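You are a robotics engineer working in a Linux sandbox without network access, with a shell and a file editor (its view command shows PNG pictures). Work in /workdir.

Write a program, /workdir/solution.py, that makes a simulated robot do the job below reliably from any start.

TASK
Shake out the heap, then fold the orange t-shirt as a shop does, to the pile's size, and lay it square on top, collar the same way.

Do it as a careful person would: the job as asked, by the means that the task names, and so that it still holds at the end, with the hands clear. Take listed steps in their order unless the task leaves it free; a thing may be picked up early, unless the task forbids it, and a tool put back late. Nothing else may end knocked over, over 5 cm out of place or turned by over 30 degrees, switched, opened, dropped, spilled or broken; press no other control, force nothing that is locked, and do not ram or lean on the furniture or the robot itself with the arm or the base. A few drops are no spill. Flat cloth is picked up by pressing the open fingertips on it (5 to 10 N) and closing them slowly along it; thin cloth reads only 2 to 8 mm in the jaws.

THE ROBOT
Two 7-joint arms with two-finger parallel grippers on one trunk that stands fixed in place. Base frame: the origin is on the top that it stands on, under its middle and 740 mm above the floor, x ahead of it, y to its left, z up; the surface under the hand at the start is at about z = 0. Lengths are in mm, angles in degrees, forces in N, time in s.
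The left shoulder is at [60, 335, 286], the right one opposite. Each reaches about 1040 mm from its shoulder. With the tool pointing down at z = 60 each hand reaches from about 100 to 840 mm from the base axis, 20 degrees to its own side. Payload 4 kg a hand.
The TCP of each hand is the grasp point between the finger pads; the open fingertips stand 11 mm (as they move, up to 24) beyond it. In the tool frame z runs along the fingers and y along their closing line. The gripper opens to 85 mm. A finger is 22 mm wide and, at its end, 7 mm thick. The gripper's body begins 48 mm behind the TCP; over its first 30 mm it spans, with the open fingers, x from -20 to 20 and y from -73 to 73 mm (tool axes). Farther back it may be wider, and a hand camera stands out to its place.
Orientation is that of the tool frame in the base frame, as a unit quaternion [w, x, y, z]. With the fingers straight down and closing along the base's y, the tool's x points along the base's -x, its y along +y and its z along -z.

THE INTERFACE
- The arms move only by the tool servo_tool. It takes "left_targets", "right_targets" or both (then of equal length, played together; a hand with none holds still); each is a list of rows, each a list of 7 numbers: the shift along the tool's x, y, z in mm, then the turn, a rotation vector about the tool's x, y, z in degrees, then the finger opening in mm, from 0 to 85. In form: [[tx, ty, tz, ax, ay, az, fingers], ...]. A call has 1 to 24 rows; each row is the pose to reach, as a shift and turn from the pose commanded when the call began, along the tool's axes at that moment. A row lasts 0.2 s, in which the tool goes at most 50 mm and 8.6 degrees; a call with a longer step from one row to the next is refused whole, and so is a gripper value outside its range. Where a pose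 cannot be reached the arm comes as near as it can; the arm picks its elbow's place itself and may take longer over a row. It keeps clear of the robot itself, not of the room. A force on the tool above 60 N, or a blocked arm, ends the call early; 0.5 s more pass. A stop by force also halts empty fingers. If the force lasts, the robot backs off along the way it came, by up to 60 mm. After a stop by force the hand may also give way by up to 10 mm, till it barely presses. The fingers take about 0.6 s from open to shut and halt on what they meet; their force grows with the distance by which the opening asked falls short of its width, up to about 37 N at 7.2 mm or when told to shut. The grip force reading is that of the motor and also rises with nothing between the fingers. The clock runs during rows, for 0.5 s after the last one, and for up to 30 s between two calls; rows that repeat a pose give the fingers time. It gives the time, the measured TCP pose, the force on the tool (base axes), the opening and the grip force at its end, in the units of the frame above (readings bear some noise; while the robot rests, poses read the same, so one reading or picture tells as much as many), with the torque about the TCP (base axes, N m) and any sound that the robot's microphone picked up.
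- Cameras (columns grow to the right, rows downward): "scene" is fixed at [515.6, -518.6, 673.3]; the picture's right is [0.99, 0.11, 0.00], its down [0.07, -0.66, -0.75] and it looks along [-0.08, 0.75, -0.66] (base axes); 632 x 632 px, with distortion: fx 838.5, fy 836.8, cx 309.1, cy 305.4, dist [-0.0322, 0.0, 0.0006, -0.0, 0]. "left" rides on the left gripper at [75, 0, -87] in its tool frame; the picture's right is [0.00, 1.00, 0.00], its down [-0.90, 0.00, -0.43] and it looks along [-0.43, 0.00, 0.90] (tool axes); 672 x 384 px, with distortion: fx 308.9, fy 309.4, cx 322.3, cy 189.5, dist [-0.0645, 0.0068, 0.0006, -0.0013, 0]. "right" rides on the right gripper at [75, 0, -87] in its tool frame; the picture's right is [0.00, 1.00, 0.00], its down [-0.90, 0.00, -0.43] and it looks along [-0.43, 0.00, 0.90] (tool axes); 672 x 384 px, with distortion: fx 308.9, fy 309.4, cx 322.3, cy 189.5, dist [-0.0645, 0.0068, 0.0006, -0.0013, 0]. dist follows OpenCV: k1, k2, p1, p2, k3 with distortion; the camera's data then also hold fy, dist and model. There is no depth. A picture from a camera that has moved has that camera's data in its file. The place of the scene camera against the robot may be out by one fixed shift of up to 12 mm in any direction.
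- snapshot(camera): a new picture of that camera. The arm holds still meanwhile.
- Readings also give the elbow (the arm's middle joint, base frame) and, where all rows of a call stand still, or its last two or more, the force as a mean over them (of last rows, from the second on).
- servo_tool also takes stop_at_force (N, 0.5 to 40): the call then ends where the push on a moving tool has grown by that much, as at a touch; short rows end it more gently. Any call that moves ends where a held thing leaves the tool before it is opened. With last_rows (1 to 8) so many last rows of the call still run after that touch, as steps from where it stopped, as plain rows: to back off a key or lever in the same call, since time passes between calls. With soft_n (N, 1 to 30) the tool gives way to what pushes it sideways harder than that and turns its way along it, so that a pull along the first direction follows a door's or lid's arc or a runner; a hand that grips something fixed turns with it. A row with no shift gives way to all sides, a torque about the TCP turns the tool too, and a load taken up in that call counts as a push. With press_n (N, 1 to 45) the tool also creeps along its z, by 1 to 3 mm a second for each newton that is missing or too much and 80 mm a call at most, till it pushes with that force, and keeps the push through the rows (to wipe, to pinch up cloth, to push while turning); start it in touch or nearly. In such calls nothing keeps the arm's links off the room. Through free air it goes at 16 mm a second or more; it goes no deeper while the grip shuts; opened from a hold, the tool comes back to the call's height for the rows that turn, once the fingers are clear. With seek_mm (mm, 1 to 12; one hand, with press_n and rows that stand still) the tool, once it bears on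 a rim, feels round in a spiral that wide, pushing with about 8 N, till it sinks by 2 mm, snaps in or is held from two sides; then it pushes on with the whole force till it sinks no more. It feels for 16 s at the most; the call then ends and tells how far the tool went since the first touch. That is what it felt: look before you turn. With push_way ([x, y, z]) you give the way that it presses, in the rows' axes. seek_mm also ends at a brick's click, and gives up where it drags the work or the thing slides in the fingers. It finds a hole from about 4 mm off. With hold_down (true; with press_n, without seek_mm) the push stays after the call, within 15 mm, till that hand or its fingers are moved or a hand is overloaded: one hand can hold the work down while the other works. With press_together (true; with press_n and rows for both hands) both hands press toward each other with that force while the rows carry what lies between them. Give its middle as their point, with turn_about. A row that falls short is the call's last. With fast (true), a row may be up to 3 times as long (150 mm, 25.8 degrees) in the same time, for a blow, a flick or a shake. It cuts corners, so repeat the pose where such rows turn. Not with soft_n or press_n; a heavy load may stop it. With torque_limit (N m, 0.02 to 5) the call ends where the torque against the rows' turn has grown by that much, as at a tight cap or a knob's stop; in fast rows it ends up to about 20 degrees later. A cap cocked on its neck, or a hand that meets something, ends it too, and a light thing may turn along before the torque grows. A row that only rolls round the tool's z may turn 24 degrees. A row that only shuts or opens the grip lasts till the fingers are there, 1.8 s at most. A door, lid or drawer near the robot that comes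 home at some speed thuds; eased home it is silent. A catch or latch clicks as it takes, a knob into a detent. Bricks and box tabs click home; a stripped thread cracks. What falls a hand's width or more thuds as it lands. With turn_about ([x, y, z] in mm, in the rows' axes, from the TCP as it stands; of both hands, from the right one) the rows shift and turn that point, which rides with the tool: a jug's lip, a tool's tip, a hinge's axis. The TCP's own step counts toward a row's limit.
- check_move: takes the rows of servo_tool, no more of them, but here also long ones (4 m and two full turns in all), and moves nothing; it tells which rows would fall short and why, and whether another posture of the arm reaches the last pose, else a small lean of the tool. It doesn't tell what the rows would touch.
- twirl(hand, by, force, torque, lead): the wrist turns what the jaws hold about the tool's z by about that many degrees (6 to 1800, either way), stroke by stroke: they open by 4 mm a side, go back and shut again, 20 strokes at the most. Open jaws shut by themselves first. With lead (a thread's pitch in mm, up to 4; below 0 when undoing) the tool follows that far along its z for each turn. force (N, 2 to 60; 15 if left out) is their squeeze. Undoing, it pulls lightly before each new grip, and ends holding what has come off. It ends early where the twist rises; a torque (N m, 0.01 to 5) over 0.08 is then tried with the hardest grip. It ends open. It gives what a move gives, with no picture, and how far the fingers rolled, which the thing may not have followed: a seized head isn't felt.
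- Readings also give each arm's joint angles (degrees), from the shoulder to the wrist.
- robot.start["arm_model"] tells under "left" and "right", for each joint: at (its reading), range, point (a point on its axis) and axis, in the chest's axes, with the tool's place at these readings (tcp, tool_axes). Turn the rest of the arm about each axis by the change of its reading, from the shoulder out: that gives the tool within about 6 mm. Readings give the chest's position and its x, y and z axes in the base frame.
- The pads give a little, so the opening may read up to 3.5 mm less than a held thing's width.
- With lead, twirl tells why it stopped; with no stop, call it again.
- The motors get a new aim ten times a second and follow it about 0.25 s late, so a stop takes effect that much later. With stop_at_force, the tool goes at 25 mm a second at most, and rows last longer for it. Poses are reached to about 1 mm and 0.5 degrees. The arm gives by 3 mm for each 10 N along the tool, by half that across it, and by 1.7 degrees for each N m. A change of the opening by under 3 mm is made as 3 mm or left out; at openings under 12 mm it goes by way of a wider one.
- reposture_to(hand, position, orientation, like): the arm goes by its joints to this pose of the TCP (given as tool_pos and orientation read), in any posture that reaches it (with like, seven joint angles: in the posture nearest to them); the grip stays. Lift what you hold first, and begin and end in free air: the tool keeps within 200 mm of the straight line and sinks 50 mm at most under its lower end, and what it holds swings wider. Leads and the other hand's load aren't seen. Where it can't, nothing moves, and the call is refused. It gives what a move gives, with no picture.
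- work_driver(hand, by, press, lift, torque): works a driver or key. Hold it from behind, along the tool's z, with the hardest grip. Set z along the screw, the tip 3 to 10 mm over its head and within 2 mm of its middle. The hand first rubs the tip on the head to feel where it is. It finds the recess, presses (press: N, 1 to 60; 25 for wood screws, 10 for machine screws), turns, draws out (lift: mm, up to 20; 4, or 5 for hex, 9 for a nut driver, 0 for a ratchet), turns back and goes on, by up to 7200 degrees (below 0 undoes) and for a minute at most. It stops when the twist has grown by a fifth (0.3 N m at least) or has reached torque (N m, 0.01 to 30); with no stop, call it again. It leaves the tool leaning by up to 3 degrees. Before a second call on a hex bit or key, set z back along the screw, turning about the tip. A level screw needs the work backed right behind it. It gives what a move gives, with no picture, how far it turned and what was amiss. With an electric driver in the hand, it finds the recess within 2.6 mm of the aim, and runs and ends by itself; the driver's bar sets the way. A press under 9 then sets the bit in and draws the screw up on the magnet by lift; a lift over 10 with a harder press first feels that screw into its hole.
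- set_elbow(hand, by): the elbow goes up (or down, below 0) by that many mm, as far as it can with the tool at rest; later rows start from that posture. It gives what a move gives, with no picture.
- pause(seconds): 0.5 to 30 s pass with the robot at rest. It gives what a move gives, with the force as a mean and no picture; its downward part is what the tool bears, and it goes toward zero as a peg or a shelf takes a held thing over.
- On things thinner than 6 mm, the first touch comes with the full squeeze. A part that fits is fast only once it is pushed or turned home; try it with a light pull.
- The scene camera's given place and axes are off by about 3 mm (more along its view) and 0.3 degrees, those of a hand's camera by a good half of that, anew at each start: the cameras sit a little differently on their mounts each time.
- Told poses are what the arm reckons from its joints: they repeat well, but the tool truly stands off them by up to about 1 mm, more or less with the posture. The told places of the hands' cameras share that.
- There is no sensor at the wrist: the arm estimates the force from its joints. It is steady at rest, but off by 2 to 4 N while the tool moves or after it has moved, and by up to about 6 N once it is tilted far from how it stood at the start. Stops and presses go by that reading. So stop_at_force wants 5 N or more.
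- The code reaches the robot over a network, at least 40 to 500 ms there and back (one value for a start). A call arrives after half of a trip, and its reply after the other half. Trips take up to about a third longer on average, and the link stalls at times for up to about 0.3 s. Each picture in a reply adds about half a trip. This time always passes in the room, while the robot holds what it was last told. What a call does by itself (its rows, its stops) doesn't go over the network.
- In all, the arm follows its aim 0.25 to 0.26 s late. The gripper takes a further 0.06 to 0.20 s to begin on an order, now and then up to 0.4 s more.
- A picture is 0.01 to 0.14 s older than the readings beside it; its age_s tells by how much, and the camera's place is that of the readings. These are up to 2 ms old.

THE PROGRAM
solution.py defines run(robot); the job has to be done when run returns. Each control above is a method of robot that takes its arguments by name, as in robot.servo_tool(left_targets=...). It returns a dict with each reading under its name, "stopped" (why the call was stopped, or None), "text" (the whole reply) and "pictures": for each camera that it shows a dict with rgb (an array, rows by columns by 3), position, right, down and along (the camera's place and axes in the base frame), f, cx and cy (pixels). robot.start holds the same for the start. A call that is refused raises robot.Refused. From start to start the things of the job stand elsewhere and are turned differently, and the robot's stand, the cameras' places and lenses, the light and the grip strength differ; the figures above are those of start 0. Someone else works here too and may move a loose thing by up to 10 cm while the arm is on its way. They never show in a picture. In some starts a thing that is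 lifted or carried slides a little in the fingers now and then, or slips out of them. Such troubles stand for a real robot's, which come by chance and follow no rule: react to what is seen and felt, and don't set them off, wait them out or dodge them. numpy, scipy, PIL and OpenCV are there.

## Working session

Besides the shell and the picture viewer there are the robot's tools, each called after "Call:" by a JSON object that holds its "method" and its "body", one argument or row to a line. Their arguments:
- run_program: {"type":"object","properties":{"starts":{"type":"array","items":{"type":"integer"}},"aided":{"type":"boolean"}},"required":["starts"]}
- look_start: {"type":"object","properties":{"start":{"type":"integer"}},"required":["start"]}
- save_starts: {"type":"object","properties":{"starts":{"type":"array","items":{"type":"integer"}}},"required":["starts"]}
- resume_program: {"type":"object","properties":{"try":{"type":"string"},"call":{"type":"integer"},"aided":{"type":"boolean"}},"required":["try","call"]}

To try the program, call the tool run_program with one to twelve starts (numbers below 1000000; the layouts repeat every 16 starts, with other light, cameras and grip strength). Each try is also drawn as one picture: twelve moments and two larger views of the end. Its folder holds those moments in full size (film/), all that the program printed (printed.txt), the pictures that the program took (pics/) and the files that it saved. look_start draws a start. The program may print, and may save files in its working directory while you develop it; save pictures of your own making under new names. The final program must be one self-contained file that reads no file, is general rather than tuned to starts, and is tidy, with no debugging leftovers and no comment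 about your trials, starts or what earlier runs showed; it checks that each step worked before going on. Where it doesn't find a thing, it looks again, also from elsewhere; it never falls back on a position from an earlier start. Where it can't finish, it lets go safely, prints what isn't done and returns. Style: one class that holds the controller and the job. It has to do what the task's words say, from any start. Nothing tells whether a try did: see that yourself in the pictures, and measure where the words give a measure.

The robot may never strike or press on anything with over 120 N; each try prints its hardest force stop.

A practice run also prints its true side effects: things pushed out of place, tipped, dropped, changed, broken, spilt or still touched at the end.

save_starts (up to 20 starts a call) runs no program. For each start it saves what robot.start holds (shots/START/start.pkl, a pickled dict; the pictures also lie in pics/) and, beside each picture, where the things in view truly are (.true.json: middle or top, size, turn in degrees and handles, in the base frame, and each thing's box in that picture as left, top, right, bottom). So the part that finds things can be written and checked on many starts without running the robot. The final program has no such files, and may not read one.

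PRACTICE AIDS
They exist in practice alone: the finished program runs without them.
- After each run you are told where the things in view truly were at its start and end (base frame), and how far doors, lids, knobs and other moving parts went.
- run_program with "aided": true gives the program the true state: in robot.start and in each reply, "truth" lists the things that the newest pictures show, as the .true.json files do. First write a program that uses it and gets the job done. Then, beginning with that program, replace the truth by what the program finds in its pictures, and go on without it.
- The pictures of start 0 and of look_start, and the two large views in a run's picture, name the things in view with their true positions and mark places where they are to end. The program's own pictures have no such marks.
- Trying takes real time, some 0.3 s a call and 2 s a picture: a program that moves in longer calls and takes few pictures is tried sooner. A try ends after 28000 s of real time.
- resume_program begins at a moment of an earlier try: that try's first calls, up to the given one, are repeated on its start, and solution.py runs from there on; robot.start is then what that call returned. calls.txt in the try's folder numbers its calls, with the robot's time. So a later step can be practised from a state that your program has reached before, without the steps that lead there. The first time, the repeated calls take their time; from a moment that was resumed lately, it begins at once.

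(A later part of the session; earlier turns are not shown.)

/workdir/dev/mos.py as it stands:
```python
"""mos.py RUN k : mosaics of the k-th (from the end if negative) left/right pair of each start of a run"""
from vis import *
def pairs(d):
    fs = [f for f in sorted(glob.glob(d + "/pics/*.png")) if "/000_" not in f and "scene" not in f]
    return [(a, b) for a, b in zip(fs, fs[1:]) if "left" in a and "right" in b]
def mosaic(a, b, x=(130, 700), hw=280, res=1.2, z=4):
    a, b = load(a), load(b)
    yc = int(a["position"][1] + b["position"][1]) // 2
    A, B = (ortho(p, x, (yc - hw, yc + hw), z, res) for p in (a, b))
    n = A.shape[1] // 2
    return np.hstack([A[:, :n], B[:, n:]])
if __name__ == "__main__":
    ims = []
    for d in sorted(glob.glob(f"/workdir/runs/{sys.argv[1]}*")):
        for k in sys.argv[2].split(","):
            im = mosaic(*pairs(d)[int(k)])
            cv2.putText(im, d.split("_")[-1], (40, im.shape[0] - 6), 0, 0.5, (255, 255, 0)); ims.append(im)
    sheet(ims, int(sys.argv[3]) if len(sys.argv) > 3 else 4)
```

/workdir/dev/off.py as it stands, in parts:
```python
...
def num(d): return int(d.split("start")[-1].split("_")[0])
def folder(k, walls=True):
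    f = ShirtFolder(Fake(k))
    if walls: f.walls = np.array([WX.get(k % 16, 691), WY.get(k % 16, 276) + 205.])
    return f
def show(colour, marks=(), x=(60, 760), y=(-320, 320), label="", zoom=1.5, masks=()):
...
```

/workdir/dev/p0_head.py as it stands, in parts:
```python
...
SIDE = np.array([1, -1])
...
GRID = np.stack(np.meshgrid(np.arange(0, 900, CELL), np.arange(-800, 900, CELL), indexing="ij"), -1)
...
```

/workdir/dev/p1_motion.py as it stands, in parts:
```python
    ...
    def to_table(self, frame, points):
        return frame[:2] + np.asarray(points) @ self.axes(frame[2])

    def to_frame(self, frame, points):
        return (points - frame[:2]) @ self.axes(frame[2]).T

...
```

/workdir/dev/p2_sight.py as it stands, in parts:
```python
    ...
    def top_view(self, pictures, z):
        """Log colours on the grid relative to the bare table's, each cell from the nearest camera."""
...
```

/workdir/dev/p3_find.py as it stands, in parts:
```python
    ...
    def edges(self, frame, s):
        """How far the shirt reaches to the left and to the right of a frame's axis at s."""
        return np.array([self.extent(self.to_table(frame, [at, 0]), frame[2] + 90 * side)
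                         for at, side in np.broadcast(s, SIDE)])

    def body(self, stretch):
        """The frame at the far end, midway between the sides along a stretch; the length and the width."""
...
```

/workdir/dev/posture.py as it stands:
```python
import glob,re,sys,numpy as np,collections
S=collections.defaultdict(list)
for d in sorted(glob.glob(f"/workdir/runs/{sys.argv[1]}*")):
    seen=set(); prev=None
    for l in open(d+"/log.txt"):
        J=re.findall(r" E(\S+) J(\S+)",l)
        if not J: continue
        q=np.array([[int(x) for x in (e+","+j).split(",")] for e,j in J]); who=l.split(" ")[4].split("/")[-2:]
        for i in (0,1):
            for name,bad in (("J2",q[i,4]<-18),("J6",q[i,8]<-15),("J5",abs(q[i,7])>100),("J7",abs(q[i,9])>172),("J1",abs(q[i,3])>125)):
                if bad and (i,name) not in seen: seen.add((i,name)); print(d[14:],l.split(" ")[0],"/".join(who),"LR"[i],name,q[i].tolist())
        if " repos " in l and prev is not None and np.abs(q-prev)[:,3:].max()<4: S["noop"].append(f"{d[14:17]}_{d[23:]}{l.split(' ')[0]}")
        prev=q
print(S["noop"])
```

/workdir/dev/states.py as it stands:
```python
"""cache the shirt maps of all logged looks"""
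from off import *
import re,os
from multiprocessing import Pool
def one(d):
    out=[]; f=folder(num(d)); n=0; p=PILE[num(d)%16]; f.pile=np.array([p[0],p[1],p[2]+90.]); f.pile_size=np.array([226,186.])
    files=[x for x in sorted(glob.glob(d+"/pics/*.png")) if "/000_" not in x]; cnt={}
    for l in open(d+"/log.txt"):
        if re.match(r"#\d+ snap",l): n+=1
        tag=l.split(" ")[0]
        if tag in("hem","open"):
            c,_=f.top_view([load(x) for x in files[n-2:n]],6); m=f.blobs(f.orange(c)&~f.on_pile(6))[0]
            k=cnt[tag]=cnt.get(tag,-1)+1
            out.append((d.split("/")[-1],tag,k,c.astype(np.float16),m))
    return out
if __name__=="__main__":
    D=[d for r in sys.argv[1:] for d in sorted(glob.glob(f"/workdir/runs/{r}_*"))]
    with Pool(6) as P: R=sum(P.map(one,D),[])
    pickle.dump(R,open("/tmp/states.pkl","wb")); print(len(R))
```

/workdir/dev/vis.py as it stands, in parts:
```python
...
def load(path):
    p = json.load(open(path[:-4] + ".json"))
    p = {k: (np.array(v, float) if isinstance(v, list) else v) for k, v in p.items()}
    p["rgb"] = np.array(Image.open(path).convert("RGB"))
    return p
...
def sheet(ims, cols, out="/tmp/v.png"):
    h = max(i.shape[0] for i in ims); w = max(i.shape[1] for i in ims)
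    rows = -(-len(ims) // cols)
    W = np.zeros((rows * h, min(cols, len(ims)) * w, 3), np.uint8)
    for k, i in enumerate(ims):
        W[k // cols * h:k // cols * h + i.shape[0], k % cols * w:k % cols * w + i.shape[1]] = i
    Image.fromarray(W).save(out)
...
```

Call:
{"method": "run_program", "body": {
  "starts": [171,172,175,176,178,180,181,182,183,184,185,186],
  "aided": true
}}

```text
start 171: the program ran to its end; ended at 230 s after 110 calls; force stops 0; side effects: none; picture: runs/025_start171/film.png
truly, at the start (base frame, mm): orange t-shirt middle [603.0, -19.0, 32.0], its own corners (two of the hem, then the upper outer ends) [[531.0, -52.0, 1.0], [596.0, -18.0, 1.0], [686.0, -93.0, 1.0], [524.0, 33.0, 1.0]], the middle of its top edge [690.0, -10.0, 5.0], 20% lying open; folded orange t-shirt middle [463.0, -404.0, 31.0], turned -95.0 degrees; blue plug middle [411.0, 226.0, 6.0], turned -179.0 degrees; yellow plug middle [444.0, 226.0, 6.0], turned -1.0 degrees; folded orange t-shirt middle [473.0, -406.0, 10.0], turned -98.0 degrees; blue plug middle [369.0, 226.0, 6.0], turned -1.0 degrees; yellow plug middle [486.0, 226.0, 6.0], turned -179.0 degrees; black plug middle [336.0, 226.0, 6.0], turned -179.0 degrees; black plug middle [294.0, 226.0, 6.0], turned -1.0 degrees; blue lead middle [390.0, 308.0, 3.0]; yellow lead middle [465.0, 308.0, 3.0]; red plug middle [261.0, 226.0, 6.0], turned -179.0 degrees; black lead middle [315.0, 308.0, 3.0]; red plug middle [219.0, 226.0, 6.0], turned -1.0 degrees; red lead middle [240.0, 308.0, 3.0]
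truly, at the end (base frame, mm): orange t-shirt middle [454.0, -403.0, 57.0], its own corners (two of the hem, then the upper outer ends) [[527.0, -401.0, 51.0], [545.0, -443.0, 54.0], [427.0, -404.0, 47.0], [482.0, -428.0, 57.0]], the middle of its top edge [569.0, -409.0, 43.0], 27% lying open

start 172: the program ran to its end; ended at 213 s after 99 calls; force stops 0; side effects: none; picture: runs/025_start172/film.png
truly, at the start (base frame, mm): orange t-shirt middle [536.0, -18.0, 32.0], its own corners (two of the hem, then the upper outer ends) [[458.0, -32.0, 1.0], [529.0, -16.0, 1.0], [597.0, -111.0, 1.0], [472.0, 52.0, 1.0]], the middle of its top edge [622.0, -31.0, 5.0], 21% lying open; yellow plug middle [436.0, 226.0, 6.0], turned -179.0 degrees; yellow plug middle [394.0, 226.0, 6.0], turned -1.0 degrees; blue plug middle [361.0, 226.0, 6.0], turned -179.0 degrees; blue plug middle [319.0, 226.0, 6.0], turned -1.0 degrees; yellow lead middle [415.0, 308.0, 3.0]; black plug middle [286.0, 226.0, 6.0], turned -179.0 degrees; blue lead middle [340.0, 308.0, 3.0]; black plug middle [244.0, 226.0, 6.0], turned -1.0 degrees; black lead middle [265.0, 308.0, 3.0]; red plug middle [211.0, 226.0, 6.0], turned -179.0 degrees; red plug middle [169.0, 226.0, 6.0], turned -1.0 degrees; red lead middle [190.0, 308.0, 3.0]; folded orange t-shirt middle [342.0, -460.0, 31.0], turned -100.0 degrees
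truly, at the end (base frame, mm): orange t-shirt middle [333.0, -460.0, 55.0], its own corners (two of the hem, then the upper outer ends) [[419.0, -447.0, 48.0], [414.0, -489.0, 51.0], [332.0, -434.0, 47.0], [364.0, -496.0, 55.0]], the middle of its top edge [450.0, -493.0, 43.0], 27% lying open; folded orange t-shirt middle [352.0, -463.0, 10.0], turned -103.0 degrees

start 175: the program ran to its end; ended at 194 s after 97 calls; force stops 0; side effects: none; picture: runs/025_start175/film.png
truly, at the start (base frame, mm): orange t-shirt middle [545.0, 68.0, 32.0], its own corners (two of the hem, then the upper outer ends) [[473.0, 34.0, 1.0], [538.0, 69.0, 1.0], [628.0, -6.0, 1.0], [465.0, 119.0, 1.0]], the middle of its top edge [632.0, 78.0, 5.0], 21% lying open; folded orange t-shirt middle [384.0, -376.0, 31.0], turned -118.0 degrees; blue plug middle [361.0, 276.0, 6.0], turned -179.0 degrees; blue plug middle [319.0, 276.0, 6.0], turned -1.0 degrees; yellow plug middle [394.0, 276.0, 6.0], turned -1.0 degrees; black plug middle [286.0, 276.0, 6.0], turned -179.0 degrees; yellow plug middle [436.0, 276.0, 6.0], turned -179.0 degrees; folded orange t-shirt middle [393.0, -373.0, 10.0], turned -121.0 degrees; black plug middle [244.0, 276.0, 6.0], turned -1.0 degrees; red plug middle [211.0, 276.0, 6.0], turned -179.0 degrees; blue lead middle [340.0, 358.0, 3.0]; red plug middle [169.0, 276.0, 6.0], turned -1.0 degrees; yellow lead middle [415.0, 358.0, 3.0]; black lead middle [265.0, 358.0, 3.0]
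truly, at the end (base frame, mm): orange t-shirt middle [383.0, -378.0, 55.0], its own corners (two of the hem, then the upper outer ends) [[477.0, -393.0, 48.0], [444.0, -447.0, 50.0], [414.0, -341.0, 50.0], [406.0, -414.0, 51.0]], the middle of its top edge [479.0, -436.0, 43.0], 27% lying open; folded orange t-shirt middle [384.0, -376.0, 31.0], turned -118.0 degrees; folded orange t-shirt middle [393.0, -373.0, 10.0], turned -121.0 degrees

start 176: the program ran to its end; ended at 195 s after 99 calls; force stops 0; side effects: none; picture: runs/025_start176/film.png
truly, at the start (base frame, mm): orange t-shirt middle [576.0, -36.0, 32.0], its own corners (two of the hem, then the upper outer ends) [[497.0, -29.0, 1.0], [570.0, -32.0, 1.0], [611.0, -141.0, 1.0], [532.0, 48.0, 1.0]], the middle of its top edge [656.0, -70.0, 5.0], 21% lying open; yellow plug middle [436.0, 276.0, 6.0], turned -179.0 degrees; yellow plug middle [394.0, 276.0, 6.0], turned -1.0 degrees; blue plug middle [361.0, 276.0, 6.0], turned -179.0 degrees; blue plug middle [319.0, 276.0, 6.0], turned -1.0 degrees; black plug middle [286.0, 276.0, 6.0], turned -179.0 degrees; yellow lead middle [415.0, 358.0, 3.0]; folded orange t-shirt middle [269.0, -360.0, 31.0], turned -57.0 degrees; blue lead middle [340.0, 358.0, 3.0]; black plug middle [244.0, 276.0, 6.0], turned -1.0 degrees; folded orange t-shirt middle [274.0, -355.0, 10.0], turned -60.0 degrees; red plug middle [211.0, 276.0, 6.0], turned -179.0 degrees; black lead middle [265.0, 358.0, 3.0]; red plug middle [169.0, 276.0, 6.0], turned -1.0 degrees; red lead middle [190.0, 358.0, 3.0]
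truly, at the end (base frame, mm): orange t-shirt middle [252.0, -365.0, 55.0], its own corners (two of the hem, then the upper outer ends) [[317.0, -302.0, 48.0], [352.0, -369.0, 48.0], [234.0, -343.0, 46.0], [295.0, -381.0, 58.0]], the middle of its top edge [352.0, -313.0, 43.0], 27% lying open; folded orange t-shirt middle [259.0, -373.0, 31.0], turned -66.0 degrees; folded orange t-shirt middle [275.0, -367.0, 10.0], turned -63.0 degrees

start 178: the program ran to its end; ended at 191 s after 94 calls; force stops 0; side effects: none; picture: runs/025_start178/film.png
truly, at the start (base frame, mm): orange t-shirt middle [597.0, 95.0, 32.0], its own corners (two of the hem, then the upper outer ends) [[520.0, 117.0, 1.0], [592.0, 100.0, 1.0], [611.0, -15.0, 1.0], [570.0, 186.0, 1.0]], the middle of its top edge [669.0, 46.0, 5.0], 21% lying open; folded orange t-shirt middle [346.0, -325.0, 31.0], turned -81.0 degrees; folded orange t-shirt middle [357.0, -314.0, 10.0], turned -84.0 degrees; black plug middle [336.0, 326.0, 6.0], turned -179.0 degrees; blue plug middle [369.0, 326.0, 6.0], turned -1.0 degrees; black plug middle [294.0, 326.0, 6.0], turned -1.0 degrees; blue plug middle [411.0, 326.0, 6.0], turned -179.0 degrees; red plug middle [261.0, 326.0, 6.0], turned -179.0 degrees; yellow plug middle [444.0, 326.0, 6.0], turned -1.0 degrees; red plug middle [219.0, 326.0, 6.0], turned -1.0 degrees; yellow plug middle [486.0, 326.0, 6.0], turned -179.0 degrees; black lead middle [315.0, 408.0, 3.0]; blue lead middle [390.0, 408.0, 3.0]
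truly, at the end (base frame, mm): orange t-shirt middle [342.0, -317.0, 55.0], its own corners (two of the hem, then the upper outer ends) [[432.0, -267.0, 54.0], [440.0, -344.0, 50.0], [310.0, -306.0, 47.0], [385.0, -316.0, 48.0]], the middle of its top edge [460.0, -307.0, 42.0], 29% lying open; folded orange t-shirt middle [346.0, -325.0, 31.0], turned -81.0 degrees

start 180: the program ran to its end; ended at 189 s after 97 calls; force stops 0; side effects: none; picture: runs/025_start180/film.png
truly, at the start (base frame, mm): orange t-shirt middle [557.0, -21.0, 32.0], its own corners (two of the hem, then the upper outer ends) [[478.0, -21.0, 1.0], [551.0, -17.0, 1.0], [602.0, -122.0, 1.0], [506.0, 59.0, 1.0]], the middle of its top edge [640.0, -48.0, 5.0], 21% lying open; yellow plug middle [436.0, 276.0, 6.0], turned -179.0 degrees; yellow plug middle [394.0, 276.0, 6.0], turned -1.0 degrees; blue plug middle [361.0, 276.0, 6.0], turned -179.0 degrees; blue plug middle [319.0, 276.0, 6.0], turned -1.0 degrees; black plug middle [286.0, 276.0, 6.0], turned -179.0 degrees; yellow lead middle [415.0, 358.0, 3.0]; black plug middle [244.0, 276.0, 6.0], turned -1.0 degrees; blue lead middle [340.0, 358.0, 3.0]; red plug middle [211.0, 276.0, 6.0], turned -179.0 degrees; black lead middle [265.0, 358.0, 3.0]; folded orange t-shirt middle [298.0, -408.0, 31.0], turned -95.0 degrees; folded orange t-shirt middle [308.0, -409.0, 10.0], turned -97.0 degrees; red plug middle [169.0, 276.0, 6.0], turned -1.0 degrees; red lead middle [190.0, 358.0, 3.0]
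truly, at the end (base frame, mm): orange t-shirt middle [292.0, -407.0, 55.0], its own corners (two of the hem, then the upper outer ends) [[387.0, -377.0, 47.0], [391.0, -457.0, 46.0], [277.0, -384.0, 54.0], [312.0, -443.0, 59.0]], the middle of its top edge [404.0, -419.0, 45.0], 27% lying open; folded orange t-shirt middle [298.0, -408.0, 31.0], turned -95.0 degrees

start 181: the program ran to its end; ended at 206 s after 96 calls; force stops 0; side effects: none; picture: runs/025_start181/film.png
truly, at the start (base frame, mm): orange t-shirt middle [561.0, 63.0, 32.0], its own corners (two of the hem, then the upper outer ends) [[481.0, 55.0, 1.0], [554.0, 66.0, 1.0], [614.0, -34.0, 1.0], [503.0, 138.0, 1.0]], the middle of its top edge [645.0, 43.0, 5.0], 21% lying open; yellow plug middle [436.0, 276.0, 6.0], turned -179.0 degrees; yellow plug middle [394.0, 276.0, 6.0], turned -1.0 degrees; blue plug middle [361.0, 276.0, 6.0], turned -179.0 degrees; blue plug middle [319.0, 276.0, 6.0], turned -1.0 degrees; black plug middle [286.0, 276.0, 6.0], turned -179.0 degrees; yellow lead middle [415.0, 358.0, 3.0]; blue lead middle [340.0, 358.0, 3.0]; folded orange t-shirt middle [435.0, -417.0, 31.0], turned -105.0 degrees; black lead middle [265.0, 358.0, 3.0]; folded orange t-shirt middle [444.0, -417.0, 10.0], turned -107.0 degrees
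truly, at the end (base frame, mm): orange t-shirt middle [431.0, -411.0, 55.0], its own corners (two of the hem, then the upper outer ends) [[527.0, -406.0, 49.0], [500.0, -454.0, 47.0], [412.0, -388.0, 46.0], [476.0, -447.0, 65.0]], the middle of its top edge [539.0, -449.0, 43.0], 28% lying open

start 182: the program ran to its end; ended at 199 s after 97 calls; force stops 0; side effects: none; picture: runs/025_start182/film.png
truly, at the start (base frame, mm): orange t-shirt middle [513.0, -63.0, 32.0], its own corners (two of the hem, then the upper outer ends) [[439.0, -92.0, 1.0], [506.0, -62.0, 1.0], [590.0, -143.0, 1.0], [437.0, -7.0, 1.0]], the middle of its top edge [600.0, -59.0, 5.0], 21% lying open; blue plug middle [361.0, 226.0, 6.0], turned -179.0 degrees; yellow plug middle [394.0, 226.0, 6.0], turned -1.0 degrees; blue plug middle [319.0, 226.0, 6.0], turned -1.0 degrees; yellow plug middle [436.0, 226.0, 6.0], turned -179.0 degrees; black plug middle [286.0, 226.0, 6.0], turned -179.0 degrees; folded orange t-shirt middle [288.0, -421.0, 31.0], turned -65.0 degrees; black plug middle [244.0, 226.0, 6.0], turned -1.0 degrees; folded orange t-shirt middle [295.0, -415.0, 10.0], turned -68.0 degrees; red plug middle [211.0, 226.0, 6.0], turned -179.0 degrees; blue lead middle [340.0, 308.0, 3.0]; yellow lead middle [415.0, 308.0, 3.0]; black lead middle [265.0, 308.0, 3.0]
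truly, at the end (base frame, mm): orange t-shirt middle [282.0, -415.0, 56.0], its own corners (two of the hem, then the upper outer ends) [[348.0, -352.0, 48.0], [368.0, -402.0, 48.0], [263.0, -420.0, 46.0], [316.0, -444.0, 56.0]], the middle of its top edge [385.0, -369.0, 43.0], 27% lying open; folded orange t-shirt middle [288.0, -421.0, 31.0], turned -65.0 degrees

start 183: the program ran to its end; ended at 218 s after 100 calls; force stops 0; side effects: none; picture: runs/025_start183/film.png
truly, at the start (base frame, mm): orange t-shirt middle [602.0, 296.0, 32.0], its own corners (two of the hem, then the upper outer ends) [[525.0, 273.0, 1.0], [594.0, 298.0, 1.0], [673.0, 211.0, 1.0], [530.0, 358.0, 1.0]], the middle of its top edge [689.0, 294.0, 5.0], 21% lying open; yellow lead middle [465.0, 608.0, 3.0]; yellow plug middle [486.0, 526.0, 6.0], turned -179.0 degrees; yellow plug middle [444.0, 526.0, 6.0], turned -1.0 degrees; blue plug middle [411.0, 526.0, 6.0], turned -179.0 degrees; blue lead middle [390.0, 608.0, 3.0]; blue plug middle [369.0, 526.0, 6.0], turned -1.0 degrees; black plug middle [336.0, 526.0, 6.0], turned -179.0 degrees; black lead middle [315.0, 608.0, 3.0]; folded orange t-shirt middle [319.0, -172.0, 31.0], turned -100.0 degrees; black plug middle [294.0, 526.0, 6.0], turned -1.0 degrees; folded orange t-shirt middle [329.0, -175.0, 10.0], turned -102.0 degrees; red plug middle [261.0, 526.0, 6.0], turned -179.0 degrees; red lead middle [240.0, 608.0, 3.0]; red plug middle [219.0, 526.0, 6.0], turned -1.0 degrees
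truly, at the end (base frame, mm): orange t-shirt middle [312.0, -170.0, 55.0], its own corners (two of the hem, then the upper outer ends) [[415.0, -159.0, 46.0], [393.0, -223.0, 50.0], [308.0, -144.0, 46.0], [354.0, -202.0, 53.0]], the middle of its top edge [428.0, -186.0, 43.0], 28% lying open

start 184: the program ran to its end; ended at 260 s after 126 calls; force stops 0; side effects: none; picture: runs/025_start184/film.png
truly, at the start (base frame, mm): orange t-shirt middle [470.0, 251.0, 32.0], its own corners (two of the hem, then the upper outer ends) [[393.0, 229.0, 1.0], [463.0, 253.0, 1.0], [540.0, 165.0, 1.0], [399.0, 314.0, 1.0]], the middle of its top edge [557.0, 247.0, 5.0], 20% lying open; yellow plug middle [336.0, 476.0, 6.0], turned -179.0 degrees; yellow plug middle [294.0, 476.0, 6.0], turned -1.0 degrees; folded orange t-shirt middle [310.0, -152.0, 31.0], turned -110.0 degrees; yellow lead middle [315.0, 558.0, 3.0]; folded orange t-shirt middle [319.0, -149.0, 10.0], turned -113.0 degrees
truly, at the end (base frame, mm): orange t-shirt middle [308.0, -152.0, 57.0], its own corners (two of the hem, then the upper outer ends) [[389.0, -134.0, 49.0], [381.0, -204.0, 50.0], [334.0, -126.0, 57.0], [337.0, -194.0, 66.0]], the middle of its top edge [406.0, -200.0, 43.0], 25% lying open; folded orange t-shirt middle [310.0, -152.0, 31.0], turned -110.0 degrees; folded orange t-shirt middle [319.0, -149.0, 10.0], turned -113.0 degrees

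start 185: the program ran to its end; ended at 182 s after 82 calls; force stops 0; side effects: none; picture: runs/025_start185/film.png
truly, at the start (base frame, mm): orange t-shirt middle [544.0, 249.0, 32.0], its own corners (two of the hem, then the upper outer ends) [[465.0, 254.0, 1.0], [538.0, 253.0, 1.0], [581.0, 144.0, 1.0], [499.0, 332.0, 1.0]], the middle of its top edge [625.0, 216.0, 5.0], 21% lying open; yellow plug middle [436.0, 476.0, 6.0], turned -179.0 degrees; yellow plug middle [394.0, 476.0, 6.0], turned -1.0 degrees; blue plug middle [361.0, 476.0, 6.0], turned -179.0 degrees; yellow lead middle [415.0, 558.0, 3.0]; blue plug middle [319.0, 476.0, 6.0], turned -1.0 degrees; folded orange t-shirt middle [396.0, -211.0, 31.0], turned -121.0 degrees; blue lead middle [340.0, 558.0, 3.0]; black plug middle [286.0, 476.0, 6.0], turned -179.0 degrees; folded orange t-shirt middle [404.0, -208.0, 10.0], turned -123.0 degrees
truly, at the end (base frame, mm): orange t-shirt middle [377.0, 199.0, 13.0], its own corners (two of the hem, then the upper outer ends) [[384.0, 238.0, 25.0], [573.0, 209.0, 7.0], [304.0, 181.0, 10.0], [258.0, 266.0, 1.0]], the middle of its top edge [209.0, 117.0, 41.0], 45% lying open
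The shirt is not shaken out, folded or stacked: it did not come to lie open.

start 186: the program ran to its end; ended at 227 s after 101 calls; force stops 0; side effects: none; picture: runs/025_start186/film.png
truly, at the start (base frame, mm): orange t-shirt middle [466.0, 149.0, 32.0], its own corners (two of the hem, then the upper outer ends) [[389.0, 168.0, 1.0], [461.0, 154.0, 1.0], [485.0, 40.0, 1.0], [436.0, 239.0, 1.0]], the middle of its top edge [540.0, 103.0, 5.0], 21% lying open; folded orange t-shirt middle [331.0, -203.0, 31.0], turned -73.0 degrees; yellow plug middle [386.0, 426.0, 6.0], turned -179.0 degrees; yellow plug middle [344.0, 426.0, 6.0], turned -1.0 degrees; folded orange t-shirt middle [341.0, -192.0, 10.0], turned -76.0 degrees; blue plug middle [311.0, 426.0, 6.0], turned -179.0 degrees; blue plug middle [269.0, 426.0, 6.0], turned -1.0 degrees; yellow lead middle [365.0, 508.0, 3.0]; black plug middle [236.0, 426.0, 6.0], turned -179.0 degrees; blue lead middle [290.0, 508.0, 3.0]
truly, at the end (base frame, mm): orange t-shirt middle [327.0, -201.0, 55.0], its own corners (two of the hem, then the upper outer ends) [[391.0, -146.0, 49.0], [410.0, -232.0, 53.0], [310.0, -184.0, 47.0], [375.0, -192.0, 51.0]], the middle of its top edge [441.0, -178.0, 43.0], 28% lying open; folded orange t-shirt middle [331.0, -203.0, 31.0], turned -73.0 degrees; folded orange t-shirt middle [341.0, -192.0, 10.0], turned -76.0 degrees
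```

```bash
cd /workdir/dev; python rep.py 025; python neat.py 025; python posture.py 025;  Z=1.15 python stage.py 025 sleeves:0,open:0,strip:0,packet:0 8
```

```text
171 e h f open 426x320 f f f f strip 170,170,168,172,164 | packet 225x199 top 44 w4.3/7.6 <Interrupted: the cloth was missed> | packet 223x196 top 41 w5.0/7.3 | final 6,6,-1,-1 neck 106,4 top 46 <DONE>
172 e h f open 428x320 f f f f strip 170,184,180,180,172 | packet 226x190 top 39 w6.8/6.4 | final 5,1,1,-3 neck 112,-14 top 39 <DONE>
175 e h f open 428x316 f f f f strip 165,165,162,164,162 | packet 219x191 top 43 w7.7/7.7 | final 9,4,-5,-2 neck 112,-8 top 45 <DONE>
176 e h f open 433x312 f f f f strip 166,174,174,162,158 | packet 223x193 top 40 w6.3/6.9 | final 15,4,5,-5 neck 95,-6 top 44 <DONE>
178 e h f open 434x318 f f f f strip 180,182,182,178,174 | packet 220x202 top 52 w6.5/6.8 | final 24,7,4,-2 neck 115,-0 top 44 <DONE>
180 e h f open 441x315 f f f f strip 178,188,184,176,170 | packet 221x200 top 42 w7.6/8.0 | final 7,6,-7,-6 neck 107,-2 top 42 <DONE>
181 e h f open 423x318 f f f f strip 166,176,174,168,162 | packet 218x204 top 42 w6.7/6.7 | final 13,4,-5,-4 neck 109,-4 top 39 <DONE>
182 e h f open 420x316 f f f f strip 166,174,170,162,158 | packet 219x191 top 40 w7.7/7.7 | final 8,6,-0,-5 neck 110,6 top 43 <DONE>
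183 e h f open 437x308 f f f f strip 176,182,180,171,158 | packet 221x200 top 40 w5.9/5.9 | final 11,2,-0,-3 neck 110,5 top 43 <DONE>
184 e h f open 415x312 f f f f strip 165,175,161,153,149 <Interrupted: the cloth was missed> <Interrupted: the cloth was missed> | packet 205x187 top 46 w7.2/6.8 | final 6,9,-4,1 neck 107,-12 top 47 <DONE>
185 e h f e e <Starting over: it did not come to lie open>
186 e h f open 424x316 f f f f strip 172,174,170,172,172 | packet 220x194 top 40 w6.8/7.6 | final 11,5,-4,-1 neck 113,-8 top 41 <DONE>
171 size [225. 201.] fill 0.896 overhang 26 widths [196. 198. 190.]
171 size [223. 198.] fill 0.882 overhang 24 widths [198. 184. 188.]
172 size [226. 192.] fill 0.891 overhang 30 widths [188. 192. 174.]
175 size [220. 192.] fill 0.901 overhang 21 widths [178. 182. 182.]
176 size [223. 195.] fill 0.890 overhang 28 widths [192. 184. 178.]
178 size [220. 204.] fill 0.900 overhang 16 widths [198. 192. 196.]
180 size [221. 201.] fill 0.898 overhang 21 widths [200. 194. 190.]
181 size [220. 204.] fill 0.870 overhang 22 widths [196. 188. 184.]
182 size [219. 193.] fill 0.876 overhang 20 widths [192. 180. 176.]
183 size [222. 203.] fill 0.903 overhang 22 widths [198. 196. 190.]
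184 size [204. 191.] fill 0.907 overhang 12 widths [182. 181. 172.]
186 size [219. 196.] fill 0.901 overhang 25 widths [194. 186. 188.]
025_start183 #94 attempt/carry_to_pile R J2 [-27, -432, 685, 46, -19, 37, 143, -12, 46, -12]
025_start184 #120 attempt/carry_to_pile R J2 [49, -460, 686, 82, -19, 44, 143, 4, 38, -61]
025_start186 #1 survey/ease_arms L J7 [130, 294, 699, 32, 10, 37, 89, -6, 83, -175]
['025_172#3', '025_176#83', '025_181#3', '025_182#67', '025_183#98', '025_184#10', '025_184#110', '025_184#124', '025_186#8', '025_186#85']
```

View /tmp/v.png

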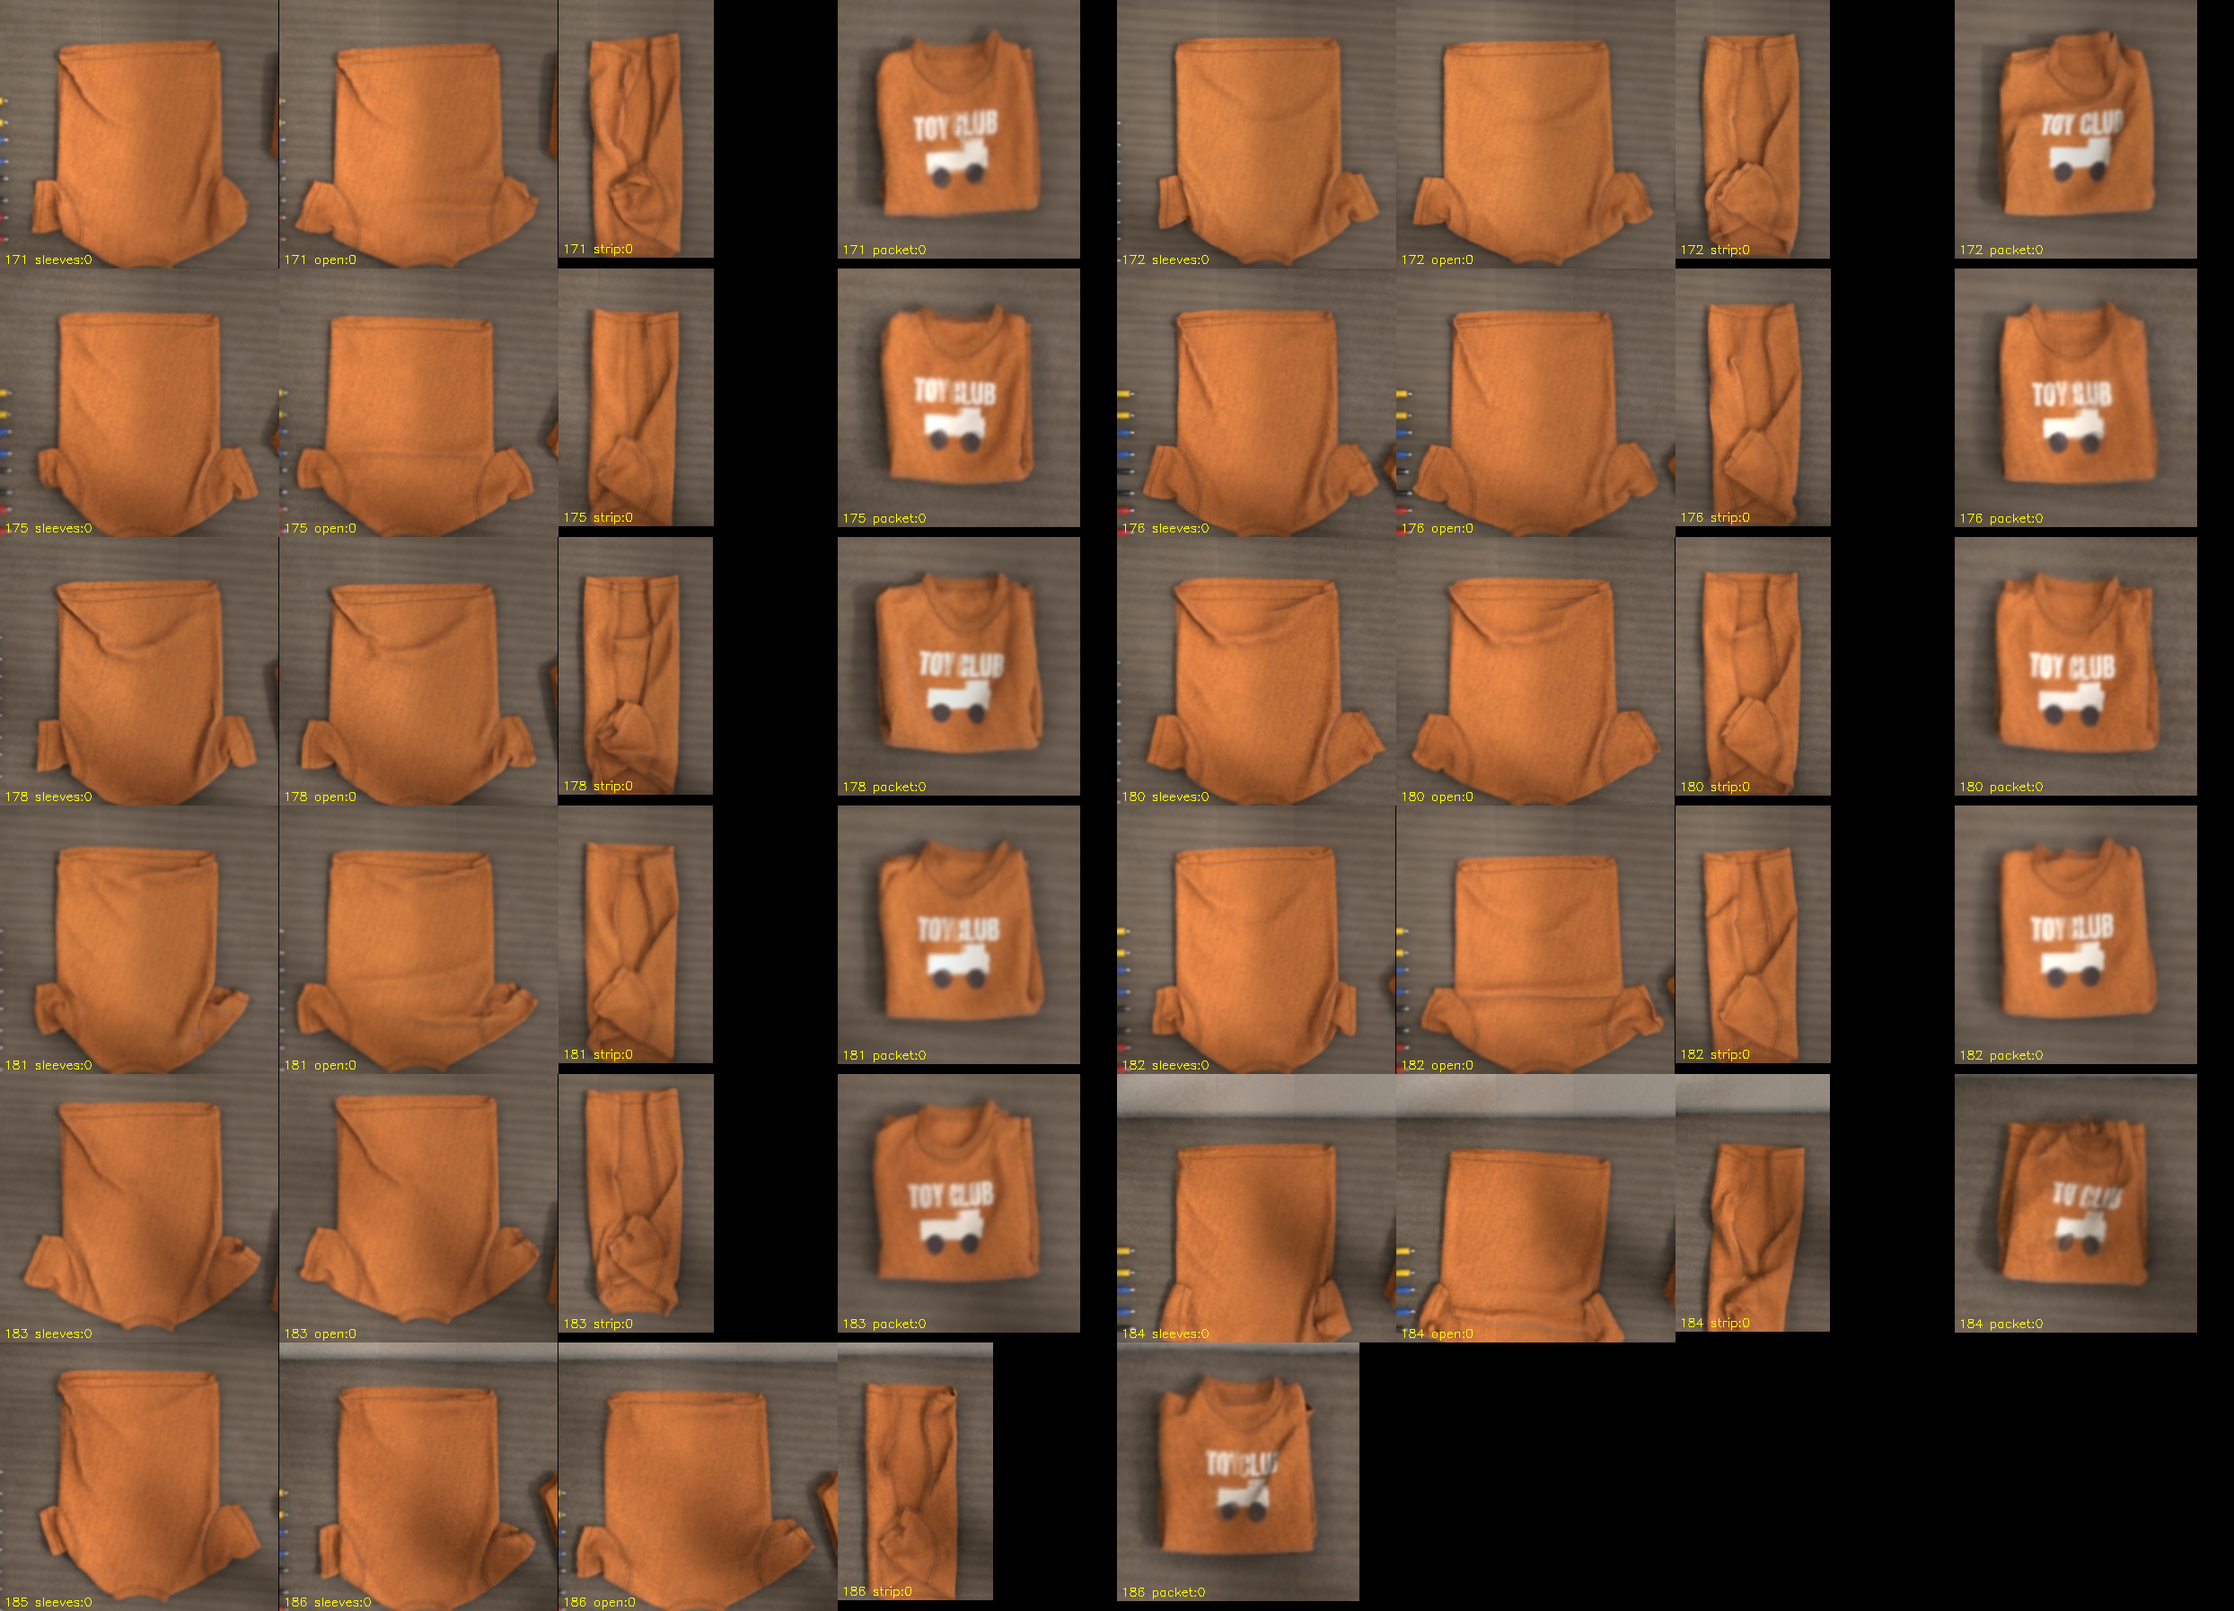

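```bash
cd /workdir/dev; for k in 175 176 182 184 185; do echo $k; grep -A8 "^sleeves" ../runs/025_start$k/log.txt | grep -v "n=7\|n=5 \|n=6 \|sleeves \[" | sed -E 's/ E[-0-9,]+ J[-0-9,]+//g; s/\[[0-9]+s t=[0-9.]+\] servo //; s/STOP.*/STOP/; s/ [a-z_]+\/[a-z_]+\// /' | cut -c1-140;  grep "draw_sleeves/draw_taut" ../runs/025_start$k/log.txt | head -1 | sed -E 's/ E[-0-9,]+ J[-0-9,]+//g; s/\[[0-9]+s t=[0-9.]+\] servo //; s/STOP.*/STOP/; s/ [a-z_]+\/[a-z_]+\// /'; done
cat > a.py <<'EOF'
from off import *
ims=[]
for k,idx in ((176,(5,7,9,11,13,15)),(185,(7,9,11,13))):
    d=f"/workdir/runs/025_start{k}"; f=folder(k)
    files=[x for x in sorted(glob.glob(d+"/pics/*.png")) if "/000_" not in x]
    P=[(a,b) for a,b in zip(files,files[1:]) if "left" in a and "right" in b]
    for a,b in P[3:3+len(idx)+(k==185)]:
        c,_=f.top_view([load(a),load(b)],6); y=0 if k==176 else 190
        ims.append(show(c,x=(80,660),y=(y-480 if k==176 else y-280,y+280),zoom=1.1,label=f"{k} {a[-14:]}"))
sheet(ims,6)
EOF
python a.py
```

```text
175
flap [-295.2 -315.2] [193.3 220.9]
#43 pinch n=1 | 296,182,36 F-1,2,1 w2.4 | 276,-200,36 F0,0,-2 w2.4 
#44 draw_sleeves n=1 | 296,181,53 F0,2,0 w2.4 | 276,-200,52 F1,-1,-1 w2.4 
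#45 draw_taut n=9 | 296,214,52 F-1,0,1 w2.0 | 274,-204,53 F0,1,0 w2.4 
#46 draw_taut n=1 | 296,214,52 F0,0,1 w2.0 | 274,-204,53 F0,1,0 w2.4 
#45 draw_taut n=9 | 296,214,52 F-1,0,1 w2.0 | 274,-204,53 F0,1,0 w2.4 
176
flap [-316.3 -315.3] [211.3 228.7]
#44 pinch n=1 | 279,207,37 F0,1,0 w3.6 | 281,-200,45 F0,-3,1 w2.1 
#45 draw_sleeves n=1 | 279,208,53 F1,-1,0 w3.6 | 280,-200,52 F0,-3,1 w2.1 
#46 draw_taut n=4 | 278,222,53 F0,-1,2 w3.6 | 280,-200,54 F1,-3,1 w2.1 
#47 draw_taut n=1 | 278,222,53 F0,-1,2 w3.6 | 280,-200,54 F1,-3,1 w2.1 
#46 draw_taut n=4 | 278,222,53 F0,-1,2 w3.6 | 280,-200,54 F1,-3,1 w2.1 
182
flap [-316.4 -312.4] [201.  189.2]
#42 pinch n=1 | 275,140,37 F-1,-1,-2 w2.0 | 285,-217,37 F1,1,0 w3.5 
#43 draw_sleeves n=1 | 276,139,53 F0,0,-1 w2.0 | 285,-218,53 F0,-1,0 w3.5 
#44 draw_taut n=10 | 276,164,53 F-1,-3,1 w2.0 | 285,-253,53 F1,2,0 w4.0 
#45 draw_taut n=1 | 276,164,53 F-1,-3,1 w2.0 | 285,-253,53 F1,2,0 w4.0 
#44 draw_taut n=10 | 276,164,53 F-1,-3,1 w2.0 | 285,-253,53 F1,2,0 w4.0 
184
flap [-348.7 -338.7] [177.3 184.7]
#49 pinch n=1 | 202,381,39 F1,2,0 w4.0 | 198,52,37 F2,-1,1 w4.3 
#50 draw_sleeves n=1 | 202,382,51 F1,0,0 w4.0 | 198,53,53 F2,0,0 w4.3 
#51 draw_taut n=14 | 200,433,52 F1,-4,0 w4.7 | 198,13,53 F3,4,0 w5.0 
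#52 draw_taut n=1 | 200,433,52 F1,-4,0 w4.7 | 198,13,53 F2,4,0 w5.0 
#51 draw_taut n=14 | 200,433,52 F1,-4,0 w4.7 | 198,13,53 F3,4,0 w5.0 
185
flap [-291.3 -317.2] [189.2 227. ]
#45 pinch n=1 | 337,361,36 F-1,1,0 w2.8 | 310,-21,37 F1,-1,-2 w3.2 
#46 draw_sleeves n=1 | 338,362,52 F0,2,-1 w2.8 | 310,-21,53 F2,2,-3 w3.2 
#47 draw_taut n=10 | 338,398,53 F-1,2,-1 w2.8 | 310,-23,53 F1,0,-1 w2.8 
#48 draw_taut n=1 | 338,398,53 F-1,1,0 w2.8 | 310,-23,53 F1,0,-1 w2.8 
#47 draw_taut n=10 | 338,398,53 F-1,2,-1 w2.8 | 310,-23,53 F1,0,-1 w2.8 
```

View /tmp/v.png

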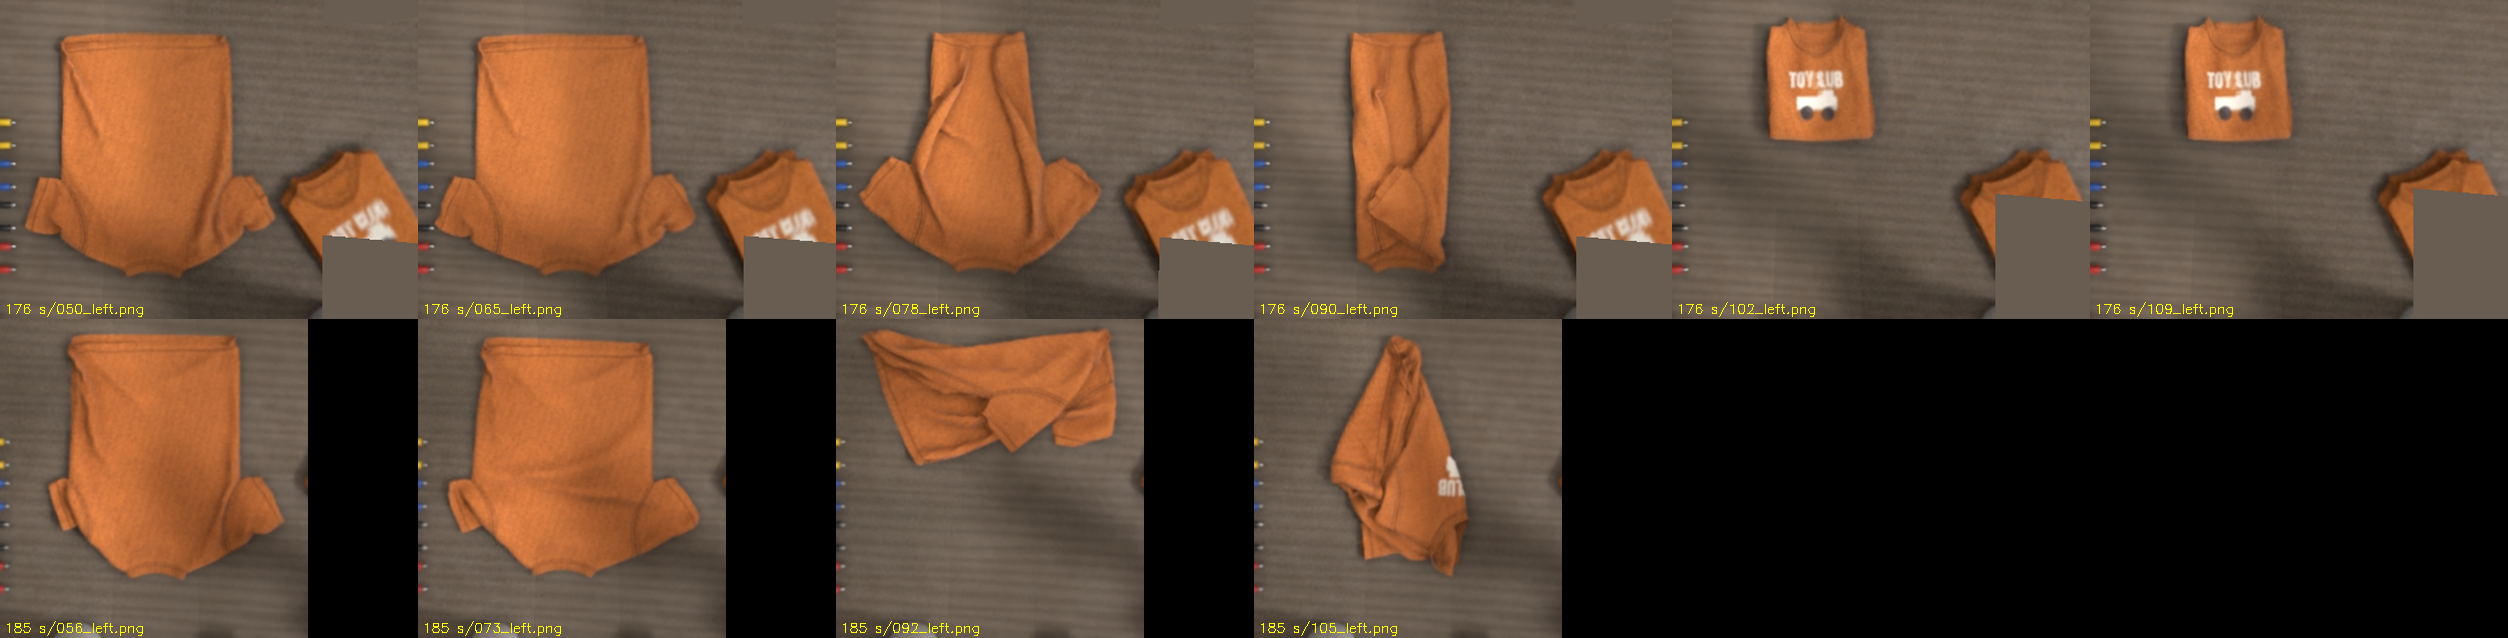

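```bash
cd /workdir/dev; sed -i 's/if tag in("hem","open"):/if tag in("hem","open","sleeves"):/' states.py; python states.py 018 019 024 025; cat > a.py <<'EOF'
from off import *
R=pickle.load(open("/tmp/states.pkl","rb")); ims=[]
for d,tag,k,c,m in R:
    if not (tag=="sleeves" or tag=="open" and d<"025" and not (k and "160" in d)): continue
    f=folder(num(d)); f.shirt=m; f.colour=c.astype(np.float32); f.place=GRID[m].mean(0)
    F,l,w=f.body(200); P=f.to_frame(F,GRID[m])
    for side in SIDE:
        Q=P*[1,side]; v=Q@[-0.5,1]; s,t=Q[v>v.max()-4].mean(0); e=f.edges(F,s+14)[int(side<0)]
        p=f.to_table(F,[-320,side*175]); im=show(f.colour,[f.to_table(F,[s+14,side*e])],x=(p[0]-120,p[0]+100),y=(p[1]-90,p[1]+90),zoom=1.4,label=f"{num(d)} {s:.0f} {t:.0f}")
        ims.append((t,im))
ims.sort(key=lambda x:x[0]); print(len(ims)); sheet([i for _,i in ims[:80]],16)
EOF
python a.py; cp /tmp/v.png /tmp/v1.png
for k in 024_start162 025_start172 025_start184 025_start186 025_start175 025_start176 025_start180 025_start182; do echo $k $(grep "turn_collar/pinch n=1 \|turn_collar n=" ../runs/$k/log.txt | grep -o " w[0-9.]*"); done
```

```text
182
96
024_start162 w3.6 w3.9 w3.6 w3.9
025_start172 w4.4 w4.4 w4.0 w4.4
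025_start184 w0.0 w2.5 w0.0 w4.7 w3.2 w4.3 w2.9 w4.3
025_start186 w3.4 w3.0 w3.4 w3.0
025_start175 w2.7 w4.1 w2.7 w2.7
025_start176 w4.5 w3.6 w3.3 w3.3
025_start180 w4.4 w2.4 w4.4 w2.4
025_start182 w4.4 w3.5 w4.4 w3.5
```

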